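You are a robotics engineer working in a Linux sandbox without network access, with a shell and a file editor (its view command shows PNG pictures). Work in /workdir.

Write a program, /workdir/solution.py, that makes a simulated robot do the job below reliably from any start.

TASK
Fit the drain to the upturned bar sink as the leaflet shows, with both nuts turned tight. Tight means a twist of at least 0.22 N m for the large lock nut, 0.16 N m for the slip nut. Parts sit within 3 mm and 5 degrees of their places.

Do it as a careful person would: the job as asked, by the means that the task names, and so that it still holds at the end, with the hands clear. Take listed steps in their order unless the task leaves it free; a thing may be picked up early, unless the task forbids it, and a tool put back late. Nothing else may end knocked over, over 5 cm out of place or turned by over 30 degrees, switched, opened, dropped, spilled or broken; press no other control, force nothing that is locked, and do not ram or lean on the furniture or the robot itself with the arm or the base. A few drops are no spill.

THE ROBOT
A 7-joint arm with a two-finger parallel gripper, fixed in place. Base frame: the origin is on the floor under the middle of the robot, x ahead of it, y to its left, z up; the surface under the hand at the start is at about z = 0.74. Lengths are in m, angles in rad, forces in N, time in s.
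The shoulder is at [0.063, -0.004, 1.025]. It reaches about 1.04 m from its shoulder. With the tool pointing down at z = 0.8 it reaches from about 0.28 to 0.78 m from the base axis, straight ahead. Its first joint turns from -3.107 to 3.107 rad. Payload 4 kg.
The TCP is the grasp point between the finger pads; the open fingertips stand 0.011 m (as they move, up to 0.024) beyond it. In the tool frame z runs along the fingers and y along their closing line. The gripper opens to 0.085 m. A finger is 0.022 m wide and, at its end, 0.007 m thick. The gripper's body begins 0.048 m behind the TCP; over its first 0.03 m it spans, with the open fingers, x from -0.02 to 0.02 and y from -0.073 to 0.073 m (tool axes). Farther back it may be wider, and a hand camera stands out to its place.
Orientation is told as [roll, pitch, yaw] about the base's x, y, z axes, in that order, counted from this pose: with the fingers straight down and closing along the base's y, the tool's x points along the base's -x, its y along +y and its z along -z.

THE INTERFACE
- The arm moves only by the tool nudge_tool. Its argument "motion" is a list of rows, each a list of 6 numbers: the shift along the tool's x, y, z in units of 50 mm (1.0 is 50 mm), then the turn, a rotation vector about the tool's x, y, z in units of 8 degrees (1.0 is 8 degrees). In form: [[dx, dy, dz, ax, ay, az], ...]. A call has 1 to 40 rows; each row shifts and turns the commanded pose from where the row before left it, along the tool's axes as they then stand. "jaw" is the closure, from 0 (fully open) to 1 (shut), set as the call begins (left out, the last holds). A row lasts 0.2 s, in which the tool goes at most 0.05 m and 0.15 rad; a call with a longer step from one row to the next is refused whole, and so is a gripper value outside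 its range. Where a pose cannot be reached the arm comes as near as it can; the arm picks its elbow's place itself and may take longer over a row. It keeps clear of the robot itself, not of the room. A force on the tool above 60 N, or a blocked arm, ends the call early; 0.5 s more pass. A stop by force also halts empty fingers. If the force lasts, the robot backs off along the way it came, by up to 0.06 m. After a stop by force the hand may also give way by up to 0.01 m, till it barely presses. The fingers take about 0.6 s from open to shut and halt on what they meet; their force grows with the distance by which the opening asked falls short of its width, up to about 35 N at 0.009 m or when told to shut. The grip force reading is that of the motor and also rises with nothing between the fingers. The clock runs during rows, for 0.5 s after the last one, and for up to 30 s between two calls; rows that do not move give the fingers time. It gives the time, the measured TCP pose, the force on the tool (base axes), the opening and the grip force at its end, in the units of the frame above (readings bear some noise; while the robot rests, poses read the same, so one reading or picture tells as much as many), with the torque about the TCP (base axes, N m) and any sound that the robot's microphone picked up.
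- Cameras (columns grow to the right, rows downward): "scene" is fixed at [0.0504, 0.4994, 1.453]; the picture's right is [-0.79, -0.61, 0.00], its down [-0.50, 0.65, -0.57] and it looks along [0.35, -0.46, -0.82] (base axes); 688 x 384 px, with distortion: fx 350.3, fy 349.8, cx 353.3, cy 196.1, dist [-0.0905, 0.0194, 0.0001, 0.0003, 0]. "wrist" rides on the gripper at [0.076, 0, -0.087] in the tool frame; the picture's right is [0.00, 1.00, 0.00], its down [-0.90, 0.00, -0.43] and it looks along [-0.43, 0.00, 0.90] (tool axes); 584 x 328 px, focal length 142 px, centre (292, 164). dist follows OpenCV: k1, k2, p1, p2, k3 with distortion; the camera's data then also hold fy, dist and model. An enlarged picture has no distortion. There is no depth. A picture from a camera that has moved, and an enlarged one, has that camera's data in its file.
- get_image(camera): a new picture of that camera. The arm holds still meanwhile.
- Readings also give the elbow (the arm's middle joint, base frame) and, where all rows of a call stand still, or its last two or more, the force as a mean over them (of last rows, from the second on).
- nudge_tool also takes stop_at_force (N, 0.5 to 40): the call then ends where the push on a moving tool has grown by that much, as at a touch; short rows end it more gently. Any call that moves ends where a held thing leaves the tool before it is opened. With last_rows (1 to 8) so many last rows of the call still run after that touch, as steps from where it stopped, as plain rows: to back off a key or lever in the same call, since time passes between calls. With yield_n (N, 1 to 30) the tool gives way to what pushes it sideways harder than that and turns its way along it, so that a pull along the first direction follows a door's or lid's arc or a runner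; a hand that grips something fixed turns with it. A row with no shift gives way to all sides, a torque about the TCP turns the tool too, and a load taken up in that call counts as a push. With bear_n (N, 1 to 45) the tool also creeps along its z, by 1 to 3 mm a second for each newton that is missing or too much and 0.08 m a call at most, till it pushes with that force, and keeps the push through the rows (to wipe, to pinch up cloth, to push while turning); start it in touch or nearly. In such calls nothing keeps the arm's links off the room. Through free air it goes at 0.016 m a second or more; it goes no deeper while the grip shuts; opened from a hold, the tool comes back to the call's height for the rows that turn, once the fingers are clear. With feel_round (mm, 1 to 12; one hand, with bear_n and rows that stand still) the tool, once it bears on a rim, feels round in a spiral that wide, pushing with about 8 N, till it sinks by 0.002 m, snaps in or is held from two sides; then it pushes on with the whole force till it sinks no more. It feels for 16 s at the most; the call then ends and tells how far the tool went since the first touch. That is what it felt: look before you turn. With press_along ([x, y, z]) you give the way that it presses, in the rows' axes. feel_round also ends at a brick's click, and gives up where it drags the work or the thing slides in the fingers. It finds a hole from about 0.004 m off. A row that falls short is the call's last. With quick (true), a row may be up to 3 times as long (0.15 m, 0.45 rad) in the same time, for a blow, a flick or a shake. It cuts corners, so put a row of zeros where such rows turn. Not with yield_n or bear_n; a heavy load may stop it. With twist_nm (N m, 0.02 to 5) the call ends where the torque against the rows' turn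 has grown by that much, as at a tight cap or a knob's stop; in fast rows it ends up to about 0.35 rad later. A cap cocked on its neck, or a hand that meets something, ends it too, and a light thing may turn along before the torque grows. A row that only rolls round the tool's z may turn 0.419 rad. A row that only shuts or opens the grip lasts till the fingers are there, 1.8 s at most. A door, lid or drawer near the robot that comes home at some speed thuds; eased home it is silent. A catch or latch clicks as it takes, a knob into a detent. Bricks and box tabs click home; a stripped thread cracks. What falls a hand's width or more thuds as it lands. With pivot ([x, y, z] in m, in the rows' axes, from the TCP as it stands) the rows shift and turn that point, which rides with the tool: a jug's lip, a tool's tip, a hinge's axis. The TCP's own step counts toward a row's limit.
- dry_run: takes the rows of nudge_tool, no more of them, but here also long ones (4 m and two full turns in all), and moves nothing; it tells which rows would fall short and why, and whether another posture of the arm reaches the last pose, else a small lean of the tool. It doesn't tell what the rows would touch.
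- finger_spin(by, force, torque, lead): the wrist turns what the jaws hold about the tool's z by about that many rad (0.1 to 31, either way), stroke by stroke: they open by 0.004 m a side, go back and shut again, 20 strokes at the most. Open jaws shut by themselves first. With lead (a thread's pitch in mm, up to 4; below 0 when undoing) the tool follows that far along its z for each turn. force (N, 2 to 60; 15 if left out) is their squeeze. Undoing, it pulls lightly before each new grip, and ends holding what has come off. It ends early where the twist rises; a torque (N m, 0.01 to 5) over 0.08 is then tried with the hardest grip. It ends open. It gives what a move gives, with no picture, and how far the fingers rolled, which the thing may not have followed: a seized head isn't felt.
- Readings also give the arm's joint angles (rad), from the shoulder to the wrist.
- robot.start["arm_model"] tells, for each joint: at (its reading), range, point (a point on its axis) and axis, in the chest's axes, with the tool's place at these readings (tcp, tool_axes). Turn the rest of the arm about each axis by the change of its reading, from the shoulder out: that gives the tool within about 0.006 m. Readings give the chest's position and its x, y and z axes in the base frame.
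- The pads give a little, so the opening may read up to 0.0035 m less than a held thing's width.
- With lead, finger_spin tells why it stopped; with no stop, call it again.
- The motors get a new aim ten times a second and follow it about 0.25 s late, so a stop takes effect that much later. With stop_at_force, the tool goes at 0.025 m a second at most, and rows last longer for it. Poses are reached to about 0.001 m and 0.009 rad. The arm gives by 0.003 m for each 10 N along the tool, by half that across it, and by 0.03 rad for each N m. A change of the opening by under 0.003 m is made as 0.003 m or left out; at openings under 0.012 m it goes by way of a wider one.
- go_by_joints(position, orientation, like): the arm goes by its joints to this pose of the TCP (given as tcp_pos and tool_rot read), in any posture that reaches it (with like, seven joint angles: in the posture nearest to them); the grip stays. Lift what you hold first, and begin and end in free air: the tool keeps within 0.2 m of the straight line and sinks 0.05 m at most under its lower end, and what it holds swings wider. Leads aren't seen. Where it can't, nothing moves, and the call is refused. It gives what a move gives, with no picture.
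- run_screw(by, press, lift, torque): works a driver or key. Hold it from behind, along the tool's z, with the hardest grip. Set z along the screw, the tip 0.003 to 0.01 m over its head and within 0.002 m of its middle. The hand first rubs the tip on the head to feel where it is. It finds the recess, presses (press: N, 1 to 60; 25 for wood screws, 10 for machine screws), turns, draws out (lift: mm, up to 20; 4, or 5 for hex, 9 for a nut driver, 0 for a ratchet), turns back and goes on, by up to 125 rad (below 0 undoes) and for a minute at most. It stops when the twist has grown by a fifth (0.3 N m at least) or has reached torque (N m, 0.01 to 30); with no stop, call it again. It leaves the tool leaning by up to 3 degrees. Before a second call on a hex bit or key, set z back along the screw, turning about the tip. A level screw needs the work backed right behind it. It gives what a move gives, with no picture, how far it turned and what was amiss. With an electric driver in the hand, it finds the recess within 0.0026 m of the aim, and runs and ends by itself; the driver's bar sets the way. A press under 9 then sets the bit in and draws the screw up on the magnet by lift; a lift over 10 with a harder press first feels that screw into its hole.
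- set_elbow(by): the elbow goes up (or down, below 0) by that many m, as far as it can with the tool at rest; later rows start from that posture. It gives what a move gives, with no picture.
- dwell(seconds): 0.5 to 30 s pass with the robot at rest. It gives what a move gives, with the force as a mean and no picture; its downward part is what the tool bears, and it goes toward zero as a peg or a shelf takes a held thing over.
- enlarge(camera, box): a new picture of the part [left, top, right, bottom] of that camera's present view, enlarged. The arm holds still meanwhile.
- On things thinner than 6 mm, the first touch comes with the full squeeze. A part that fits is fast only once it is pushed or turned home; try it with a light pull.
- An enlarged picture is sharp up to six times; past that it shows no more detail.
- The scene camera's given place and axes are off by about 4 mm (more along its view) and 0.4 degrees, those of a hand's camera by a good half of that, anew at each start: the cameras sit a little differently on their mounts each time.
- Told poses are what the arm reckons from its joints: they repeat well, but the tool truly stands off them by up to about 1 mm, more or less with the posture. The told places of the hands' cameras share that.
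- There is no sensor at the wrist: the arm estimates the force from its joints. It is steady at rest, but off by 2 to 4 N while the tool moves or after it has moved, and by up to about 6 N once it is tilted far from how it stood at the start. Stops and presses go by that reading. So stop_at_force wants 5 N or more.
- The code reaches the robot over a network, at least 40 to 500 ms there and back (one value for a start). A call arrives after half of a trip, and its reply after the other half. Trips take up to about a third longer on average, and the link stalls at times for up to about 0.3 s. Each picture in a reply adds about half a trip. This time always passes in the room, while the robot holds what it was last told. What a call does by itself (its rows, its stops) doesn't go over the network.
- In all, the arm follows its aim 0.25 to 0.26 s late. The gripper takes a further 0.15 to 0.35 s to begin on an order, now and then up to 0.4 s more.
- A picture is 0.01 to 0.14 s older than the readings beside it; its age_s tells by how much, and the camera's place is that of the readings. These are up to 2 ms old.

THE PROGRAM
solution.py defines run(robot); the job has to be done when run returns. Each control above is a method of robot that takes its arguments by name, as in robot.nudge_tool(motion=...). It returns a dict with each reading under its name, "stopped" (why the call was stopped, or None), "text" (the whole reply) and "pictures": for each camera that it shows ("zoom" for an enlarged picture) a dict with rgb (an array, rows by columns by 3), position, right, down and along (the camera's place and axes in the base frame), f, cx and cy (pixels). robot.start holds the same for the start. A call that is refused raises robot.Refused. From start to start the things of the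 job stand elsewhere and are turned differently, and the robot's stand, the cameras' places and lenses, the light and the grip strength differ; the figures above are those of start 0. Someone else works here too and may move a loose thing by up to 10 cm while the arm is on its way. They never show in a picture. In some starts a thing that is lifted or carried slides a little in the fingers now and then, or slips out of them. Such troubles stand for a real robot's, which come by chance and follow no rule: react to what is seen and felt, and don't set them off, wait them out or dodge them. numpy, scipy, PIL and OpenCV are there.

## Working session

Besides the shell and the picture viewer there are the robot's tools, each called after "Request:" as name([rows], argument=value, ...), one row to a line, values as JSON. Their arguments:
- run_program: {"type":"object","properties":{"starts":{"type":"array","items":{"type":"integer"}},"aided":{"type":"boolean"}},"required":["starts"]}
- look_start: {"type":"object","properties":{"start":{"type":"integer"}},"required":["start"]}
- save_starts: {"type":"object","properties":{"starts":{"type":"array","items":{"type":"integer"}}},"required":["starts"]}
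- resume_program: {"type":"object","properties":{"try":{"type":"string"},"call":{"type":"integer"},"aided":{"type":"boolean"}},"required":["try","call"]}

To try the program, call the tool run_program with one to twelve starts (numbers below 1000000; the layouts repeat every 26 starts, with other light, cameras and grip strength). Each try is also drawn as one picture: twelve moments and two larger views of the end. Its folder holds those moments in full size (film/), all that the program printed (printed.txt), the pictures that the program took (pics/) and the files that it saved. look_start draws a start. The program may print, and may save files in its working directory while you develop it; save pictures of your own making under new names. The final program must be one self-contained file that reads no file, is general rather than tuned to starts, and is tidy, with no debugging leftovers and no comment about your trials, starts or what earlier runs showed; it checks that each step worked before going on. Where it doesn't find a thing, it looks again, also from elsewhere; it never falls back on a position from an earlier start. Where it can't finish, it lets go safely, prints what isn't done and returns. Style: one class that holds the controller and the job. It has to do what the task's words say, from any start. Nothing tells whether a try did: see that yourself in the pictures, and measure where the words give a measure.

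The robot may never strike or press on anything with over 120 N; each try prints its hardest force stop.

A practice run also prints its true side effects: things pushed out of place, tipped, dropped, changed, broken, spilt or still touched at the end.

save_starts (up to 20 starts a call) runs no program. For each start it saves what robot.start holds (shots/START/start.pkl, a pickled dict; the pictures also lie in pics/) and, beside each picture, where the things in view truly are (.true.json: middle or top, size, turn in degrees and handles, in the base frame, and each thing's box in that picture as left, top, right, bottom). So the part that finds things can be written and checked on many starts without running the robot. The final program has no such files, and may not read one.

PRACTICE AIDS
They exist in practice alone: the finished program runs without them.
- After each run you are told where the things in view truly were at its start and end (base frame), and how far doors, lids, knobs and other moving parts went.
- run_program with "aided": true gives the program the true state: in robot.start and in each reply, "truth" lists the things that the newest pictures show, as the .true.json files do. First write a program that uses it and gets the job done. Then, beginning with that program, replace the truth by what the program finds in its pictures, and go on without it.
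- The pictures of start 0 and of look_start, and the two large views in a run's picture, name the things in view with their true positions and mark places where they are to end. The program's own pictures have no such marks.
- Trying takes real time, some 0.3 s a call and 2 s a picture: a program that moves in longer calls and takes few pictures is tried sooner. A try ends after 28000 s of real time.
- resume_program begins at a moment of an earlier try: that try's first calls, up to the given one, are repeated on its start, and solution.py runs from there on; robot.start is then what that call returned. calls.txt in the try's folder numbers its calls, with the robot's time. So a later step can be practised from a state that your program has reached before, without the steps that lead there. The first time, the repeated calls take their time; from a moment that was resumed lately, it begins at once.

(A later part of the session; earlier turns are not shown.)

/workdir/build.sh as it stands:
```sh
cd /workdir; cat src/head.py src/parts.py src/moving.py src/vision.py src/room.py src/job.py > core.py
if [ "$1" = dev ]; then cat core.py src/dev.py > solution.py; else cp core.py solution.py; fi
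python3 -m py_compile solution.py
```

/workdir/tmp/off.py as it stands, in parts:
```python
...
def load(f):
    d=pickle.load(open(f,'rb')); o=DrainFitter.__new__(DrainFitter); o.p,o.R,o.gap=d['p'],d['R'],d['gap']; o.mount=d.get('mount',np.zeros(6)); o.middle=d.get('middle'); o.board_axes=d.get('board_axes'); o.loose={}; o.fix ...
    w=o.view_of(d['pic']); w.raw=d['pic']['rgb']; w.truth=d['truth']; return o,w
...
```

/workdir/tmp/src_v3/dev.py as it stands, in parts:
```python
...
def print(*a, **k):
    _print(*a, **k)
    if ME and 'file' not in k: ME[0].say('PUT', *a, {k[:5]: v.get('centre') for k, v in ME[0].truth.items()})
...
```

```bash
cd /workdir && cat src/job.py
```

```text
    # ---------------------------------------------------------------- the job

    def hover_camera(self, point, back, heading):
        """Put the camera high over a point, short of it by some way, looking down."""
        R = attitude(heading, CAMERA_PLUMB)
        p = point - back * unit(R[:, 0] * [1, 1, 0]) - R @ CAMERA_AT
        self.travel(np.append(p[:2], TRAVEL + 0.01), R)

    def find_sink(self):
        """Find the board and the drain in its middle, from one lookout after another."""
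        self.jaws(0.085)
        for toward in (0.0, -0.7, 0.7, -1.4, 1.4):
            try:
                self.take_posture(toward)
                self.middle, self.board_axes = self.find_board(
                    self.view_of(self.robot.get_image(camera="wrist")["pictures"]["wrist"]))
                centre = self.middle + (SINK + DRAIN.height / 2) * UP
                self.hover_camera(centre, 0.09, bearing(centre))
                pose = self.locate(self.look(centre, 0.055), DRAIN, [(centre, UP)], 0.016, upright=True)
                if pose:
                    return self.calibrate(pose[0])
            except self.mishaps as error:
                print(f"Trouble in looking for the sink: {error}.")
        raise RuntimeError("the sink was not found")

    def calibrate(self, centre):
        """Work out how the camera sits on its mount, and where the drain is, from views round the drain."""
        spread = np.array([2 * MM] * 3 + [0.004] * 3 + [0.02, 0.02, 0.5 * MM])
        centre = np.append(centre[:2], SINK + DRAIN.height / 2)
        equations, misses = [np.diag(0.3 * MM / spread)], [np.zeros(9)]
        for swing, lean, height in ((0, 0.2, 0.16), (-1.4, 0, 0.06), (0, 0, 0.06), (1.4, 0, 0.06)):
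            self.move(centre + height * UP, attitude(bearing(centre) + swing, lean))
            view = self.look(centre, 0.04)
            pose = self.locate(view, DRAIN, [(centre, UP)], 0.008, upright=True)
            if pose:
                equations.append(np.hstack([view.R, np.cross(view.R.T, pose[0] - view.eye).T, -np.eye(3)]))
                misses.append(centre - pose[0])
        if len(equations) < 4:
            raise RuntimeError("the drain could not be measured")
        solution = np.linalg.lstsq(np.vstack(equations), np.concatenate(misses), rcond=None)[0]
        self.mount, centre = solution[:6], centre + solution[6:]
        self.middle = centre * [1, 1, 0]
        self.fitted = [(DRAIN, (centre, UP))]
        for out in np.vstack([self.board_axes.T[:2], -self.board_axes.T[:2]]):
            self.fixtures.append((self.middle + 0.132 * out + (BOARD + 5 * MM) * UP, np.cross(UP, out), 7 * MM, 0.052))

    def survey(self, place, back=0.05, swing=0.0, tipped=None):
        """Look down on a place and note the loose parts there; one of them may also be sought tipped over."""
        self.jaws(0.085)
        self.hover_camera(place, back, bearing(place) + swing)
        view, found, taken = self.look(np.append(place[:2], BOARD), 0.19), {}, [self.middle]
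        fits = [(share, part, pose) for part in ORDER[len(self.fitted) - 1:]
                for share, pose in self.search(view, part, place)]
        if tipped:
            fits += [(share, tipped, pose) for share, pose in self.search(view, tipped, place, leaning([13, 25], 8))]
        for _, part, pose in sorted(fits, key=lambda fit: fit[1].least - fit[0]):
            if part.name not in found and np.linalg.norm((taken - pose[0])[:, :2], axis=1).min() > 0.02:
                found[part.name] = part, pose
                taken.append(pose[0])
        for ring in RINGS:
            if ring.name in found and ring.name not in self.loose:
                self.note_fixtures(ring, found[ring.name][1][0])
        self.loose.update(found)
        return found

    def note_fixtures(self, ring, centre):
        """Each ring lies on two rails, and a peg stands across the drain from the gasket's."""
        along, across = self.board_axes.T[:2]
        foot = np.append(centre[:2], BOARD + RAIL / 2)
        self.fixtures += [(foot + side * across, along, RAIL / 2, 0.037) for side in (-0.018, 0.018)]
        if ring is GASKET:
            self.fixtures.append((np.append(2 * self.middle[:2] - centre[:2], BOARD), UP, 0.013, 0.01))

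    def find(self, part, swing):
        """Find a loose part: where it was last seen, else at the board's ends, else all round the sink."""
        along, across = self.board_axes.T[:2]
        places = [self.middle + WING * along, self.middle - WING * along]
        if part.name in self.loose:
            last = self.loose[part.name][1][0]
            places.sort(key=lambda place: np.linalg.norm(place - last))
            places.insert(0, last)
        sides = [self.middle - 0.1 * across, self.middle + 0.1 * across]
        looks = [(places[0], 0.05, swing, None), *((place, 0.02, swing + 0.5, part) for place in places),
                 *((place, 0.05, swing - 0.5, part) for place in places + sides)]
        for look in looks:
            if part.name in self.survey(*look):
                return self.loose[part.name][1]
        raise RuntimeError(f"the {part.name} was not found")

    def measure_lying(self, part, pose, slack):
        """A close look at a part where it lies."""
        view = self.look(pose[0], max(part.radius, part.height / 2) + slack)
        pose = self.locate(view, part, [pose, *((pose[0], axis) for axis in leaning([0, 14], 8))], slack, self.fitted)
        if pose is None or not self.has_tint(view, part, pose):
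            raise RuntimeError(f"the {part.name} is no longer where it was")
        return pose if slant(pose[1]) > 5 else self.refine(view, part, (pose[0], UP), self.fitted, upright=True)[0]

    def holds(self, part):
        return abs(self.gap / MM - part.width) < 3

    def grip(self, part):
        self.jaws((part.width - part.squeeze) * MM)
        if not self.holds(part):
            raise RuntimeError(f"the fingers did not get the {part.name}")

    def pick(self, part, pose, shunned):
        """Lift a part, from another side than in the earlier attempts, whose tool axes are shunned."""
        grip = self.plan_grip(part, pose, shunned)
        shunned.append(grip.R)
        self.jaws(grip.opening)
        above = part.height - min(part.tips) * MM + 0.025
        self.travel(grip.p + above * UP, grip.R)
        pose = self.measure_lying(part, pose, 0.012)
        self.loose[part.name] = part, pose
        grip = self.plan_grip(part, pose, shunned[:-1])
        shunned[-1] = grip.R
        self.move(grip.p + above * UP, grip.R)
        if not self.steer(grip.p, grip.R, np.zeros(3), above - 0.015, 3):
            raise RuntimeError(f"something is in the way of the {part.name}")
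        centre, axis = self.measure_lying(part, pose, 0.006)
        if np.linalg.norm(centre - pose[0]) > 3 * MM:
            raise RuntimeError(f"the {part.name} has shifted")
        centre = self.R.T @ (centre - self.p)
        if part is not GASKET:
            centre[1] = 0
        self.grip(part)
        self.held = SimpleNamespace(part=part, centre=centre, axis=self.R.T @ axis, grip=grip)
        self.move(grip.p + 0.02 * UP)
        self.measure_held()

    def measure_held(self):
        """See how the part sits in the fingers now."""
        held, part = self.held, self.held.part
        if not self.holds(part):
            raise RuntimeError(f"the {part.name} slipped out of the fingers")
        centre, axis = self.p + self.R @ held.centre, self.R @ held.axis
        view = self.look(centre, max(part.radius, part.height / 2) + 0.008)
        swung = [(centre, turn(angle * self.R[:, 1]) @ axis) for angle in span(0.42, 0.07)]
        pose = self.locate(view, part, swung, 0.008, self.fitted)
        if pose is None or (pose[0] - self.p) @ self.R[:, 2] > self.tip(self.gap) + part.height / 2:
            raise RuntimeError(f"the {part.name} is not seen in the fingers")
        held.centre, held.axis = self.R.T @ (pose[0] - self.p), self.R.T @ pose[1]

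    def holding_at(self, foot, heading):
        """The tool pose that stands the held part upright with its foot at a point."""
        R = attitude(heading, self.held.grip.lean)
        R = tilt(R @ self.held.axis, UP) @ R
        return foot + self.held.part.height / 2 * UP - R @ self.held.centre, R

    def measure_fitted(self, index):
        """The pose of the drain or of a part on it, as the camera sees it from here."""
        part, (centre, _) = self.fitted[index]
        others = [thing for thing in self.fitted if thing[0] is not part]
        if self.held:
            others.append((self.held.part, (self.p + self.R @ self.held.centre, self.R @ self.held.axis)))
        view = self.look(centre, max(part.radius, part.height / 2) + 0.012)
        pose = self.locate(view, part, [(centre, UP)], 0.004, others, upright=part is not TAILPIECE)
        if pose is None:
            raise RuntimeError(f"the {part.name} is not seen in its place")
        return pose

    def place(self, part):
        """Bring the held part down over or into what takes it, as far as the fingers can go, and let go."""
        taker = -1 if part in (TAILPIECE, SLIP_NUT) else 0
        top = max(pose[0][2] + thing.height / 2 for thing, pose in self.fitted)
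        for heading in bearing(self.middle) + np.array([0.0, 0.5, -0.5, 0.2]):
            aside = self.middle + turn(heading * UP) @ [-0.05, 0.035, 0] + (top + 0.02) * UP
            p, R = self.holding_at(aside, heading)
            self.travel(p, R, p[2])
            self.measure_held()
            self.move(*self.holding_at(aside, heading))
            centre, axis = self.measure_fitted(taker)
            mouth = centre + self.fitted[taker][0].height / 2 * axis
            self.move(*self.holding_at(mouth + 0.012 * UP, heading))
            self.measure_held()
            entry, R = self.holding_at(mouth + (SINK + (part.meets + 1.5) * MM - top) * UP, heading)
            heights = entry[2] + np.arange(part.home - part.meets - 2.5, 60, 0.25) * MM
            hand = self.hand(self.gap)
            balls = entry + (heights - entry[2])[:, None, None] * UP + hand[:, :3] @ R.T
            lowest = heights[np.argmax(self.clearance(balls, hand[:, 3], self.fitted) > 1.2 * MM)]
            entry[2] = max(entry[2], lowest)
            if not self.steer(entry, R, self.held.centre - part.height / 2 * self.held.axis, 0.008, 3):
                continue
            if entry[2] > lowest:
                self.feel(self.aim[0] + (lowest - entry[2]) * UP, 9)
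            if part is FIBER_RING:  # it tips in the fingers, unfelt, if it catches on the drain's shoulder
                self.measure_held()
                if slant(self.R @ self.held.axis) > 7:
                    continue
            if self.p[2] - lowest < (9 if part is LOCK_NUT else 2.5) * MM:
                return self.release()
        raise RuntimeError(f"the {part.name} would not go on")

    def release(self):
        width, self.held = self.held.part.width, None
        self.jaws((width + 14) * MM)
        self.move(self.aim[0] + 0.03 * UP)

    def put_back(self):
        """Set a held part down where it came from, open the hand and lift it."""
        if self.held and self.holds(self.held.part):
            grip = self.held.grip
            self.take_posture(bearing(self.middle))
            self.travel(grip.p + 0.02 * UP, grip.R, TRAVEL + 0.03)
            self.feel(grip.p, 8)
        if self.held:
            self.release()
        elif self.gap < 0.07:
            self.jaws(self.gap + 0.012)
        self.rise()

    def inspect(self, part):
        """How a part sits on the drain: its pose and its height above home in mm, or None if it isn't there."""
        home = self.middle + (SINK + part.home * MM + part.height / 2) * UP
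        top = max(home[2] + part.height / 2, *(pose[0][2] + thing.height / 2 for thing, pose in self.fitted))
        guesses = [(home + rise * MM * UP, UP) for rise in ((0, 5, 10) if part in NUTS else (0,))]
        if part in RINGS:
            guesses += [(home + rise * MM * UP, axis) for rise in (8, 15, 22) for axis in leaning([0, 12, 24], 12)]
        for swing in (0.0, 0.8):
            self.move(self.middle + (top + 0.035) * UP, attitude(bearing(self.middle) + swing))
            view = self.look(home + 0.008 * UP, max(part.radius, part.height / 2) + 0.014)
            pose = self.locate(view, part, guesses, 0.005, self.fitted)
            if pose and self.has_tint(view, part, pose):
                return pose, (pose[0][2] - home[2]) / MM
        return None

    def push_down(self, part, pose):
        """Press on a ring that hangs on the drain's shoulder, spread the fingers to draw it off, and push it home."""
        toward = bearing(self.middle)
        high_side = np.arctan2(-pose[1][1], -pose[1][0])
        R = attitude(toward + wrap(2 * (high_side + np.pi / 2 - toward)) / 2)
        press = self.middle + (SINK + 20 * MM + part.height + self.tip(0.041)) * UP
        seat = SINK + part.home * MM + part.height + self.tip(0.049)
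        self.jaws(0.041)
        self.move(press + 0.03 * UP, R)
        if self.steer(press + 0.012 * UP, R, np.zeros(3), 0.008, 2):
            self.feel(self.aim[0] - 0.012 * UP, 25)
            self.jaws(0.049)
            self.feel(np.append(self.aim[0][:2], seat), 25)
        self.jaws(0.07)
        self.move(press + 0.03 * UP)

    def swing_nut(self, part, centre, start, end, rows, pitch=0.0, **options):
        """Swing the hand about a nut's axis between headings counted from the outward one, following a pitch."""
        return self.send([self.nut_pose(part, centre + (swing - start) / (2 * np.pi) * pitch * UP, swing)
                          for swing in np.linspace(start, end, rows + 1)[1:]], **options)

    def nut_pose(self, part, centre, swing):
        """The tool pose that grips a nut on the drain; by the pipe, the hand has to lean to keep its palm clear."""
        lean, pads = (0.61, [1, 0, 13]) if part is SLIP_NUT else (0.0, [0, 0, 16.5])
        R = attitude(bearing(self.middle) + swing, lean)
        return centre - R @ pads * MM, R

    def bears_twist(self, part, centre, swing):
        """Turn a gripped nut on in small steps. Tells whether it twice running holds the hand back hard enough."""
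        held_back = 0
        for step in np.arange(swing - 0.025, max(swing - 0.6, -STROKE - 0.25), -0.025):
            self.send([self.nut_pose(part, centre, step)] * 2)
            twist = (self.moment + np.cross(self.p - centre, self.force))[2]
            lag = wrap(heading_of(self.R) - heading_of(self.aim[1]))
            held_back = held_back + 1 if twist > TIGHT and lag > WIND_UP else 0
            if held_back == 2:
                return True
        return False

    def tighten(self, part, centre):
        """Run a nut down its thread stroke by stroke. Tells whether it has come tight."""
        opening, tight = (part.width + 12) * MM, False
        lowest = SINK + (part.home - 0.5) * MM + part.height / 2
        self.jaws(opening)
        p, R = self.nut_pose(part, centre, STROKE)
        self.travel(p - 0.07 * R[:, 2], R, self.p[2])
        self.move(p - 0.02 * R[:, 2])
        if self.feel(p, 12):
            raise RuntimeError(f"the hand cannot get round the {part.name}")
        swing = STROKE
        for _ in range(int((centre[2] - lowest) / PITCH * np.pi / STROKE) + 4):
            if swing < STROKE:
                self.swing_nut(part, centre, swing, STROKE, int((STROKE - swing) / 0.14) + 1)
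            self.grip(part)
            pitch = PITCH if centre[2] > lowest else 0.0
            stopped = self.swing_nut(part, centre, STROKE, -STROKE, 32, pitch, twist_nm=0.4)
            swing = wrap(heading_of(self.R) - bearing(self.middle))
            centre = centre - (STROKE - swing) / (2 * np.pi) * pitch * UP
            tight = stopped and self.bears_twist(part, centre, swing)
            swing = wrap(heading_of(self.aim[1]) - bearing(self.middle))
            self.jaws(opening)
            if tight:
                break
        self.move(self.aim[0] - 0.07 * self.aim[1][:, 2])
        self.rise(self.aim[0][2] + 0.02)
        return tight

    def seat(self, part, shunned):
        """See that a part is on the drain, and bring it home if it isn't yet."""
        tight = part not in NUTS
        for _ in range(5):
            seen = self.inspect(part)
            if seen is None:
                return False
            pose, above = seen
            if tight and abs(above) < 2 and slant(pose[1]) < (9 if part is GASKET else 4):
                self.fitted.append((part, pose))
                del self.loose[part.name]
                return True
            if part in NUTS:
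                tight = self.tighten(part, pose[0])
            elif part is GASKET or (part is FIBER_RING and above < 6):
                self.push_down(part, pose)
            else:  # a stiff part that sits askew only jams if it is pushed
                self.pick(part, pose, shunned)
                self.place(part)
        return False

    def fit(self, part):
        """Fetch a part and bring it home; after a mishap, see where it has got to and go on from there."""
        shunned, carried = [], False
        for swing in (0.0, 0.3, -0.3) * 3:
            try:
                self.put_back()
                self.take_posture(bearing(self.middle))
                if carried and self.seat(part, shunned):
                    return
                self.pick(part, self.find(part, swing), shunned)
                carried = True
                self.place(part)
                if self.seat(part, shunned):
                    return
                print(f"The {part.name} is not in its place.")
            except self.mishaps as error:
                print(f"Trouble with the {part.name}: {error}.")
        raise RuntimeError(f"the {part.name} could not be fitted")

    def work(self):
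        try:
            self.find_sink()
            for side in (-1, 1):
                self.survey(self.middle + side * WING * self.board_axes[:, 0])
            for part in ORDER:
                self.fit(part)
            print("The drain is fitted and both nuts are tight.")
        except self.mishaps as error:
            print(f"Stopped: {error}. Not done:", ", ".join(part.name for part in ORDER[max(len(self.fitted) - 1, 0):]))
        for _ in range(3):
            try:
                return self.put_back()
            except self.mishaps as error:
                print(f"Trouble in clearing the hand: {error}.")


def run(robot):
    DrainFitter(robot).work()
```

```bash
cd /workdir && ls runs/050_start130; tail -60 runs/050_start130/log.txt | cut -c1-260; cat tmp/drop2.py; cat src/dev.py
```

```text
calls.txt
film
film.png
fits.pkl
log.txt
pics
printed.txt
s_022.pkl
s_051.pkl
s_089.pkl
solution.py
v_005.pkl
v_007.pkl
v_009.pkl
v_011.pkl
v_013.pkl
v_015.pkl
v_019.pkl
v_022.pkl
v_028.pkl
v_032.pkl
v_038.pkl
v_041.pkl
v_053.pkl
v_055.pkl
v_059.pkl
v_062.pkl
v_065.pkl
v_068.pkl
v_071.pkl
v_074.pkl
v_077.pkl
v_080.pkl
v_084.pkl
v_091.pkl
v_093.pkl
v_097.pkl
v_100.pkl
v_104.pkl
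 41    90   held [0.9, 24.6, 18.4] [-0.1, -0.0] gap 8.1 moved 0.8
 44    99   jaws 14 -> 14.1 Mz 0.16
 45   100   jaws 0 -> 0.0 Mz 0.16
 45   100 DROP rubber gasket u 0.79 [561.6, 64.9, 930.8]
 45   100 PUT Trouble with the rubber gasket: dropped. {'rubbe': [0.565, 0.041, 0.877], 'fiber': [0.595, -0.165, 0.763], 'colla': [0.7, 0.213, 0.761], 'flang': [0.505, 0.265, 0.791], 'large': [0.507, -0.129, 0.76], 'slip ': [0.672, 0.289, 0.761], 'leafl': [0.3
 46   102   jaws 22 -> 21.8 Mz 0.17
 53   112   loc rubber gasket BAD 0.31 [590.0, 45.3, 868.6] d [-4.2, -4.7, 12.6] slant 12.5
 55   116   loc rubber gasket BAD 0.24 [589.5, 57.2, 865.0] d [-4.7, 7.2, 9.0] slant 31.6
 56   119   jaws 85 -> 85.1 Mz 0.19
 59   125 survey {'fiber': [594.0, -165.0, 763.0], 'lock ': [506.0, -129.0, 760.0]}
 60   129   jaws 85 -> 85.1 Mz 0.19
 62   131 survey {'fiber': [594.0, -165.0, 763.0], 'lock ': [506.0, -129.0, 760.0]}
 63   140   jaws 85 -> 85.1 Mz 0.08
 65   142 survey {'fiber': [594.0, -164.0, 763.0], 'lock ': [506.0, -128.0, 760.0]}
 66   151   jaws 85 -> 85.1 Mz 0.03
 68   155 survey {'slip ': [671.0, 289.0, 762.0], 'tailp': [504.0, 265.0, 792.0], 'colla': [699.0, 213.0, 761.0]}
 69   165   jaws 85 -> 85.1 Mz 0.10
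 71   170 survey {'fiber': [594.0, -165.0, 763.0], 'lock ': [506.0, -129.0, 760.0]}
 72   179   jaws 85 -> 85.1 Mz 0.14
 74   181 survey {'fiber': [594.0, -165.0, 763.0], 'lock ': [506.0, -129.0, 760.0]}
 75   191   jaws 85 -> 85.1 Mz 0.16
 77   194 survey {'slip ': [671.0, 288.0, 762.0], 'tailp': [504.0, 264.0, 792.0], 'colla': [699.0, 212.0, 761.0]}
 78   204   jaws 85 -> 85.1 Mz 0.05
 80   207 survey {'lock ': [506.0, -129.0, 760.0], 'rubbe': [568.0, 42.0, 871.0]}
 80   207 grip rubber gasket [550.6, 28.3, 892.4] open 22 swing -0.8 lean 0
 81   219   jaws 22 -> 21.5 Mz 0.09
 84   224   loc rubber gasket BAD 0.22 [583.2, 47.8, 886.2] d [15.1, 5.9, 15.6] slant 19.3
 84   224 PUT Trouble with the rubber gasket: the rubber gasket is no longer where it was. {'rubbe': [0.565, 0.041, 0.877], 'fiber': [0.595, -0.165, 0.763], 'colla': [0.7, 0.213, 0.761], 'flang': [0.505, 0.265, 0.791], 'large': [0.507, -0.129, 0.76], 'slip ': 
 85   226   jaws 34 -> 33.7 Mz 0.25
 91   237   loc rubber gasket BAD 0.35 [589.9, 46.2, 861.4] d [-4.3, -3.8, 5.4] slant 29.3
 93   241   loc rubber gasket BAD 0.28 [587.6, 46.9, 864.8] d [-6.6, -3.1, 8.8] slant 28.3
 94   244   jaws 85 -> 84.7 Mz 0.16
 97   250 survey {'lock ': [506.0, -129.0, 760.0], 'colla': [698.0, 212.0, 761.0], 'tailp': [512.0, -51.0, 892.0]}
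 98   254   jaws 85 -> 84.7 Mz 0.11
100   256 survey {'colla': [698.0, 213.0, 761.0], 'rubbe': [564.0, 40.0, 876.0]}
100   256 grip rubber gasket [554.7, 52.2, 903.1] open 22 swing 0.9 lean 5
101   267   jaws 22 -> 21.8 Mz 0.11
102   271   TEXT out of reach, approached as far as the arm can: row 18 (row 18: joint 6 at its end (1 is at the shoulder); short by 0.003 m and 0.052 rad)
103   273   ELBOW [0.4091, -0.021, 1.259] [-0.044, 0.986, -0.346, 0.803, 0.171, 1.902, 0.843]
104   273   loc rubber gasket BAD 0.18 [579.5, 56.1, 875.9] d [15.0, 16.1, -0.3] slant 14.1
104   273 PUT Trouble with the rubber gasket: the rubber gasket is no longer where it was. {'rubbe': [0.565, 0.041, 0.877], 'fiber': [0.595, -0.165, 0.763], 'colla': [0.7, 0.213, 0.761], 'flang': [0.505, 0.265, 0.791], 'large': [0.507, -0.129, 0.76], 'slip ': 
105   276   jaws 34 -> 34.0 Mz 0.31
106   277   TEXT out of reach, approached as far as the arm can: row 3 (row 3: joint 6 at its end (1 is at the shoulder); short by 0.016 m and 0.0 rad)
106   277 PUT Trouble with the rubber gasket: out of reach. {'rubbe': [0.565, 0.041, 0.877], 'fiber': [0.595, -0.165, 0.763], 'colla': [0.7, 0.213, 0.761], 'flang': [0.505, 0.265, 0.791], 'large': [0.507, -0.129, 0.76], 'slip ': [0.672, 0.289, 0.761], 'leafl':
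107   279   jaws 46 -> 45.9 Mz 0.03
108   280   TEXT out of reach, approached as far as the arm can: row 1 (row 1: joint 6 at its end (1 is at the shoulder); short by 0.011 m and 0.0 rad)
108   280 PUT Trouble with the rubber gasket: out of reach. {'rubbe': [0.565, 0.041, 0.877], 'fiber': [0.595, -0.165, 0.763], 'colla': [0.7, 0.213, 0.761], 'flang': [0.505, 0.265, 0.791], 'large': [0.507, -0.129, 0.76], 'slip ': [0.672, 0.289, 0.761], 'leafl':
109   281   jaws 58 -> 58.1 Mz 0.20
110   282   TEXT out of reach, approached as far as the arm can: row 1 (row 1: joint 6 at its end (1 is at the shoulder); short by 0.022 m and 0.0 rad)
110   282 PUT Trouble with the rubber gasket: out of reach. {'rubbe': [0.565, 0.041, 0.877], 'fiber': [0.595, -0.165, 0.763], 'colla': [0.7, 0.213, 0.761], 'flang': [0.505, 0.265, 0.791], 'large': [0.507, -0.129, 0.76], 'slip ': [0.672, 0.289, 0.761], 'leafl':
111   283   jaws 70 -> 69.9 Mz 0.27
112   284   TEXT out of reach, approached as far as the arm can: row 1 (row 1: joint 6 at its end (1 is at the shoulder); short by 0.021 m and 0.0 rad)
112   284 PUT Trouble with the rubber gasket: out of reach. {'rubbe': [0.565, 0.041, 0.877], 'fiber': [0.595, -0.165, 0.763], 'colla': [0.7, 0.213, 0.761], 'flang': [0.505, 0.265, 0.791], 'large': [0.507, -0.129, 0.76], 'slip ': [0.672, 0.289, 0.761], 'leafl':
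113   286   jaws 82 -> 82.1 Mz 0.17
114   286   TEXT out of reach, approached as far as the arm can: row 1 (row 1: joint 6 at its end (1 is at the shoulder); short by 0.015 m and 0.017 rad)
114   286 PUT Trouble with the rubber gasket: out of reach. {'rubbe': [0.565, 0.041, 0.877], 'fiber': [0.595, -0.165, 0.763], 'colla': [0.7, 0.213, 0.761], 'flang': [0.505, 0.265, 0.791], 'large': [0.507, -0.129, 0.76], 'slip ': [0.672, 0.289, 0.761], 'leafl':
115   287   TEXT out of reach, approached as far as the arm can: row 1 (row 1: joint 6 at its end (1 is at the shoulder); short by 0.011 m and 0.017 rad)
115   287 PUT Trouble with the rubber gasket: out of reach. {'rubbe': [0.565, 0.041, 0.877], 'fiber': [0.595, -0.165, 0.763], 'colla': [0.7, 0.213, 0.761], 'flang': [0.505, 0.265, 0.791], 'large': [0.507, -0.129, 0.76], 'slip ': [0.672, 0.289, 0.761], 'leafl':
115   287 PUT ERR the rubber gasket could not be fitted {'rubbe': [0.565, 0.041, 0.877], 'fiber': [0.595, -0.165, 0.763], 'colla': [0.7, 0.213, 0.761], 'flang': [0.505, 0.265, 0.791], 'large': [0.507, -0.129, 0.76], 'slip ': [0.672, 0.289, 0.761], 'leafl': [0.
116   288   TEXT out of reach, approached as far as the arm can: row 1 (row 1: joint 6 at its end (1 is at the shoulder); short by 0.005 m and 0.017 rad)

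class T(Log):
    def place(self, part):
        if self.drops.get(part.name, 0) > 0:
            self.drops[part.name] -= 1
            heading = bearing(self.middle)
            top = max(pose[0][2] + thing.height / 2 for thing, pose in self.fitted)
            p, R = self.holding_at(self.middle + turn(heading * UP) @ [-0.05, 0.035, 0] + (top + 0.02) * UP, heading)
            u = self.rng.uniform(-0.6, 1)
            if u < 0: self.rise(p[2] + u / 0.6 * (p[2] - self.p[2]))
            else:
                self.rise(p[2]); poses = self.path(p, R, 0.015); self.send(poses[:max(1, int(u * len(poses)))])
            self.jaws(self.gap + 0.006); self.jaws(0.0)
            self.say('DROP', part.name, 'u %.2f' % u, F(self.p * 1e3))
            raise RuntimeError('dropped')
        super().place(part)
def run(robot):
    o = T(robot); o.find_sink(); o.rng = np.random.default_rng(int(abs(o.mount[0]) * 1e9))
    o.drops = {'rubber gasket': 1, 'fiber ring': 1}
    for side in (-1, 1): o.survey(o.middle + side * WING * o.board_axes[:, 0])
    try:
        for part in RINGS: o.fit(part); print('fitted', part.name)
    except RuntimeError as e: print('ERR', e)
    o.put_back()


import pickle, time, os
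F = lambda a, n=1: np.round(np.array(a, float), n).tolist()
_print = print; ME = []
def print(*a, **k):
    _print(*a, **k)
    if ME and 'file' not in k: ME[0].say('PUT', *a, {k[:5]: v.get('centre') for k, v in ME[0].truth.items()})
class Log(DrainFitter):
    count = 0
    truth = {}
    t = 0; low = 2
    def say(self, *a):
        with open('log.txt', 'a') as f: print('%3d %5.0f' % (self.calls, self.t), *a, file=f)
    def __init__(self, robot):
        outer = self; self.calls = 0; ME.append(self)
        class Proxy:
            start = dict(robot.start, pictures=robot.start.get('pictures') if 'wrist' in (robot.start.get('pictures') or {}) else pickle.load(open('/workdir/shots/22/start.pkl', 'rb'))['pictures']); Refused = robot.Refused
            def __getattr__(s, name):
                def call(**k):
                    r = getattr(robot, name)(**k); outer.calls += 1
                    for t in r.get('truth') or []: outer.truth[t['name']] = t
                    outer.t = r.get('time', outer.t); outer.last = r
                    if r.get('elbow') and r['elbow'][2] < min(1.27, outer.low - 0.01): outer.say('  ELBOW', r['elbow'], r['joint angles'])
                    if r.get('elbow'): outer.low = r['elbow'][2]
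                    for line in r['text'].split('\n'):
                        if any(w in line for w in ('sound', 'heard', 'out of reach', 'crack', 'thud', 'click')): outer.say('  TEXT', line[:160])
                    if r.get('stopped'): outer.say('  STOP', r['stopped'][:200], F(r.get('tcp_pos', 0), 4), F(r.get('force', 0)), F(r.get('moment', 0), 2), r.get('grip_width'))
                    return r
                return call
        super().__init__(Proxy())
    def view_of(self, picture):
        view = super().view_of(picture); view.n = self.calls
        pickle.dump(dict(pic=picture, p=self.p, R=self.R, gap=self.gap, mount=self.mount, middle=self.middle, board_axes=self.board_axes, truth=dict(self.truth)), open('v_%03d.pkl' % view.n, 'wb'))
        return view
    def refine(self, *a, **k):
        r = super().refine(*a, **k); self.shares.append(r[1].mean()); self.ranks.append(r[1].mean() * len(r[1]) ** .5); self.poses.append(r[0]); return r
    shares = []; poses = []; ranks = []
    def locate(self, view, part, guesses, slack, others=(), **k):
        centre = guesses[0][0]
        self.shares = []; self.poses = []; self.ranks = []
        r = super().locate(view, part, guesses, slack, others, **k); i = int(np.argmax(self.ranks)); b = self.poses[i]; self.shares = [self.shares[i]]
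        self.say('  loc', part.name, 'OK ' if r else 'BAD', '%.2f' % max(self.shares), F(b[0] * 1e3), 'd', F((b[0] - centre) * 1e3), 'slant %.1f' % slant(b[1]))
        with open('fits.pkl', 'ab') as f: pickle.dump(dict(n=view.n, part=part.name, centre=centre, guesses=guesses, slack=slack, others=[(o.name, q) for o, q in others], k=k, pose=b, share=max(self.shares), ok=bool(r)), f)
        return r
    def survey(self, *a, **k):
        found = super().survey(*a, **k)
        self.say('survey', {n[:5]: F(self.loose[n][1][0] * 1e3, 0) for n in found}); return found
    def calibrate(self, c):
        super().calibrate(c); self.say('mount', F(self.mount * 1e3), 'drain', F(self.fitted[0][1][0] * 1e3), 'board %.1f' % np.degrees(np.arctan2(*self.board_axes[1::-1, 0])))
    def plan_grip(self, part, pose, *a):
        g = super().plan_grip(part, pose, *a)
        self.say('grip', part.name, F(g.p * 1e3), 'open %.0f swing %.1f lean %.0f' % (g.opening * 1e3, wrap(np.arctan2(g.R[0, 1], -g.R[1, 1]) - bearing(pose[0])), np.degrees(g.lean))); return g
    def steer(self, p, R, point, *a):
        r = super().steer(p, R, point, *a); self.say('  steer err', F((self.p + self.R @ point - p - R @ point) * 1e3, 2), 'F', F(self.force)); return r
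    def feel(self, p, force):
        r = super().feel(p, force)
        if force != 10: self.say('  feel', r, 'off', F((self.p - p) * 1e3, 2), 'F', F(self.force))
        return r
    def measure_held(self, *a):
        c = self.held.centre; super().measure_held(*a); r = np.linalg.norm(self.held.centre - c); self.say('  held', F(self.held.centre * 1e3), F(np.degrees(self.held.axis[:2])), 'gap %.1f moved %.1f' % (self.gap * 1e3, r * 1e3)); return r
    def swing_nut(self, part, centre, start, end, *a, **k):
        r = super().swing_nut(part, centre, start, end, *a, **k)
        self.say('  swing %.2f -> %.2f at %.3f' % (start, end, wrap(heading_of(self.R) - bearing(self.middle))), 'z %.1f' % (centre[2] * 1e3), 'off', F((self.p - self.aim[0]) * 1e3), 'Mz %.2f' % self.moment[2], 'F', F(self.force), 'gap %.1f' % (self.gap * 1e3)); return r
    def bears_twist(self, part, centre, swing):
        tw = []; send = self.send
        def spy(*a, **k):
            r = send(*a, **k); tw.append('%.2f/%d/%.1f' % ((self.moment + np.cross(self.p - centre, self.force))[2], 1e3 * wrap(heading_of(self.R) - heading_of(self.aim[1])), self.gap * 1e3)); return r
        self.send = spy
        try: r = super().bears_twist(part, centre, swing)
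        finally: del self.send
        self.say('  TWIST', r, ' '.join(tw)); return r
    def has_tint(self, view, part, pose):
        r = super().has_tint(view, part, pose)
        if not r and not self.searching: self.say('  NO TINT', part.name)
        return r
    searching = False
    def search(self, *a, **k):
        self.searching = True
        try: return super().search(*a, **k)
        finally: self.searching = False
    def jaws(self, w):
        super().jaws(w); self.say('  jaws %.0f -> %.1f Mz %.2f' % (w * 1e3, self.gap * 1e3, self.moment[2]))
    def fit(self, part):
        self.say('=====', part.name); self.save(); super().fit(part)
    def seat(self, part, *a):
        self.save(); return super().seat(part, *a)
    def save(self):
        pickle.dump(dict(mount=self.mount, middle=self.middle, board_axes=self.board_axes, fixtures=self.fixtures, loose={n: v[1] for n, v in self.loose.items()}, fitted=[(p.name, q) for p, q in self.fitted], aim=self.aim), open('s_%03d.pkl' % self.calls, 'wb'))
    def restore(self, f):
        d = pickle.load(open(f, 'rb')); P = {p.name: p for p in (DRAIN, *ORDER)}
        self.__dict__.update(d); self.loose = {n: (P[n], q) for n, q in d['loose'].items()}; self.fitted = [(P[n], q) for n, q in d['fitted']]
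        if self.aim is None: self.aim = self.p, self.R
def run(robot):
    Log(robot).work()
```

```bash
cd /workdir && tail -40 runs/050_start130/calls.txt | cut -c1-300
```

```text
77 194.6 s enlarge
78 204.5 s nudge_tool
79 206.8 s nudge_tool
80 206.9 s enlarge
81 219.1 s nudge_tool
82 222.1 s nudge_tool
83 223.7 s nudge_tool
84 223.8 s enlarge
85 226.3 s nudge_tool
86 227.9 s nudge_tool
87 229.6 s nudge_tool
88 233.1 s go_by_joints
89 234.1 s nudge_tool
90 237.3 s nudge_tool
91 237.5 s enlarge
92 241.1 s nudge_tool
93 241.2 s enlarge
94 243.7 s nudge_tool
95 245.3 s nudge_tool
96 249.9 s nudge_tool
97 250.0 s enlarge
98 254.1 s nudge_tool
99 256.2 s nudge_tool
100 256.3 s enlarge
101 267.2 s nudge_tool
102 271.4 s nudge_tool
103 273.0 s nudge_tool
104 273.1 s enlarge
105 275.6 s nudge_tool
106 277.3 s nudge_tool
107 278.7 s nudge_tool
108 279.5 s nudge_tool
109 281.1 s nudge_tool
110 281.9 s nudge_tool
111 283.3 s nudge_tool
112 284.1 s nudge_tool
113 285.5 s nudge_tool
114 286.3 s nudge_tool
115 287.1 s nudge_tool
116 287.9 s nudge_tool
```

```bash
cd /workdir && grep -l "slipped out\|not seen in the fingers" runs/0*/printed.txt | while read f; do echo "$f: $(grep -h 'slipped out\|not seen in the fingers' $f | cut -c1-110 | tr '\n' '|')"; done; ls runs | sed 's/_.*//' | uniq -c | tr '\n' ' '
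```

```text
runs/026_start63/printed.txt: Trouble with the rubber gasket: the rubber gasket is not seen in the fingers.|
runs/032_start102/printed.txt: Trouble with the rubber gasket: the rubber gasket is not seen in the fingers.|
runs/050_start114/printed.txt: Trouble with the fiber ring: the fiber ring is not seen in the fingers.|Trouble with the fiber ring: the fiber ring is not seen in the fingers.|
      1 002       1 004       1 005       1 006       2 007       2 008       1 009       1 010       1 011       1 012       1 013       1 014       1 015       1 016       1 017       1 018       3 019       1 020       1 021       1 022       1 023       4 024       4 025      12 026       1 027       1 028       1 029       1 030       1 031      12 032       1 033       6 034       4 035       1 036       4 037       1 038       1 039      10 040       1 041       4 042      12 043      12 044       1 045       1 046       6 047       4 048      12 049      12 050 # notes
```

```bash
cd /workdir && python3 -c "
import pickle
d=pickle.load(open('shots/22/start.pkl','rb'))
m=d['arm_model']
print(m)
"; cat tmp/mk.sh tmp/ed.py tmp/sum.sh; ls tmp
```

```text
{'at': [1.89962, -0.55973, 1.16675, 1.53397, 0.52273, 1.81392, 2.47941], 'range': [[-3.05433, 3.05433], [-2.19911, 2.19911], [-3.05433, 3.05433], [0.03491, 2.53073], [-3.05433, 3.05433], [-2.04204, 2.04204], [-3.05433, 3.05433]], 'point': [[0.06, 0.0, -0.1284], [0.0651, 0.0017, 0.0], [0.1072, -0.1019, 0.1783], [0.1393, -0.2037, 0.3597], [0.2955, -0.0762, 0.4128], [0.3768, -0.0132, 0.4382], [0.3761, -0.0126, 0.2707]], 'axis': [[0.0, 0.0, 1.0], [-0.9464, -0.3229, 0.0], [-0.1714, 0.5025, -0.8474], [-0.6237, 0.6105, 0.4882], [-0.7685, -0.5933, -0.2398], [-0.6119, 0.7909, 0.0041], [0.0032, -0.0027, 1.0]], 'slides': [False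, False, False, False, False, False, False], 'tcp': [0.3756, -0.0123, 0.1287], 'tool_axes': [[-1.0, 0.0036, 0.0033], [0.0037, 1.0, 0.0026], [-0.0032, 0.0027, -1.0]]}
cd /workdir; ./build.sh dev; echo "STATE='/workdir/runs/$1'" >> solution.py; cat $2 >> solution.py
def sub(f,a,b):
    f='/workdir/src/'+f+'.py'; s=open(f).read(); assert s.count(a)==1,(f,a,s.count(a)); open(f,'w').write(s.replace(a,b))
def method(f,name,new):
    import re
    f='/workdir/src/'+f+'.py'; s=open(f).read(); m=re.search(r'(    @staticmethod\n)?    def %s\(.*?\n\n(?=    def |    @|    #|\n|\Z)'%name,s,re.S); assert m,name
    open(f,'w').write(s[:m.start()]+(new.strip('\n')+'\n\n' if new else '')+s[m.end():])
cd /workdir; for d in runs/$1_*; do echo "## $d"; grep -E 'PUT|BAD|TWIST|TINT|TEXT|STOP|moved [2-9]|moved [1-9][0-9]' $d/log.txt | grep -v 'PUT BACK None\|the torque grew' | sed 's/; the commanded pose[^[]*/ /; s/ on the tool changed by as much as was asked//; s/ {.*//; s/TWIST \(True\|False\) .* \([^ ]* [^ ]*\)$/TWIST \1 .. \2/' | cut -c1-150; done
a.png
b.png
ba.py
bias.py
c114.py
cal.pkl
carry1.py
drop1.py
drop2.py
dsheet.py
e.py
e1.py
e10.py
e11.py
e12.py
e13.py
e14.py
e15.py
e16.py
e17.py
e18.py
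ed.py
final_v1.py
flat1.py
hand.png
hand.py
j1.py
layouts.txt
m0.png
m1.png
m2.png
meas.py
mk.sh
mont.py
off.py
p.py
plan.py
prof.py
push1.py
push2.py
r2.pkl
regress.py
regress2.py
regress3.py
ring1.py
s0.png
s1.png
s156.pkl
s2.png
seat1.py
sheet.py
short1.py
src_v2
src_v3
sum.sh
surv.py
surv_old.txt
t.py
t1.py
t2.py
t3.py
t4.py
t5.py
t6.py
t7.py
t8.py
t9.py
tint.pkl
tint.py
vis.py
wedge1.py
wedge2.py
```

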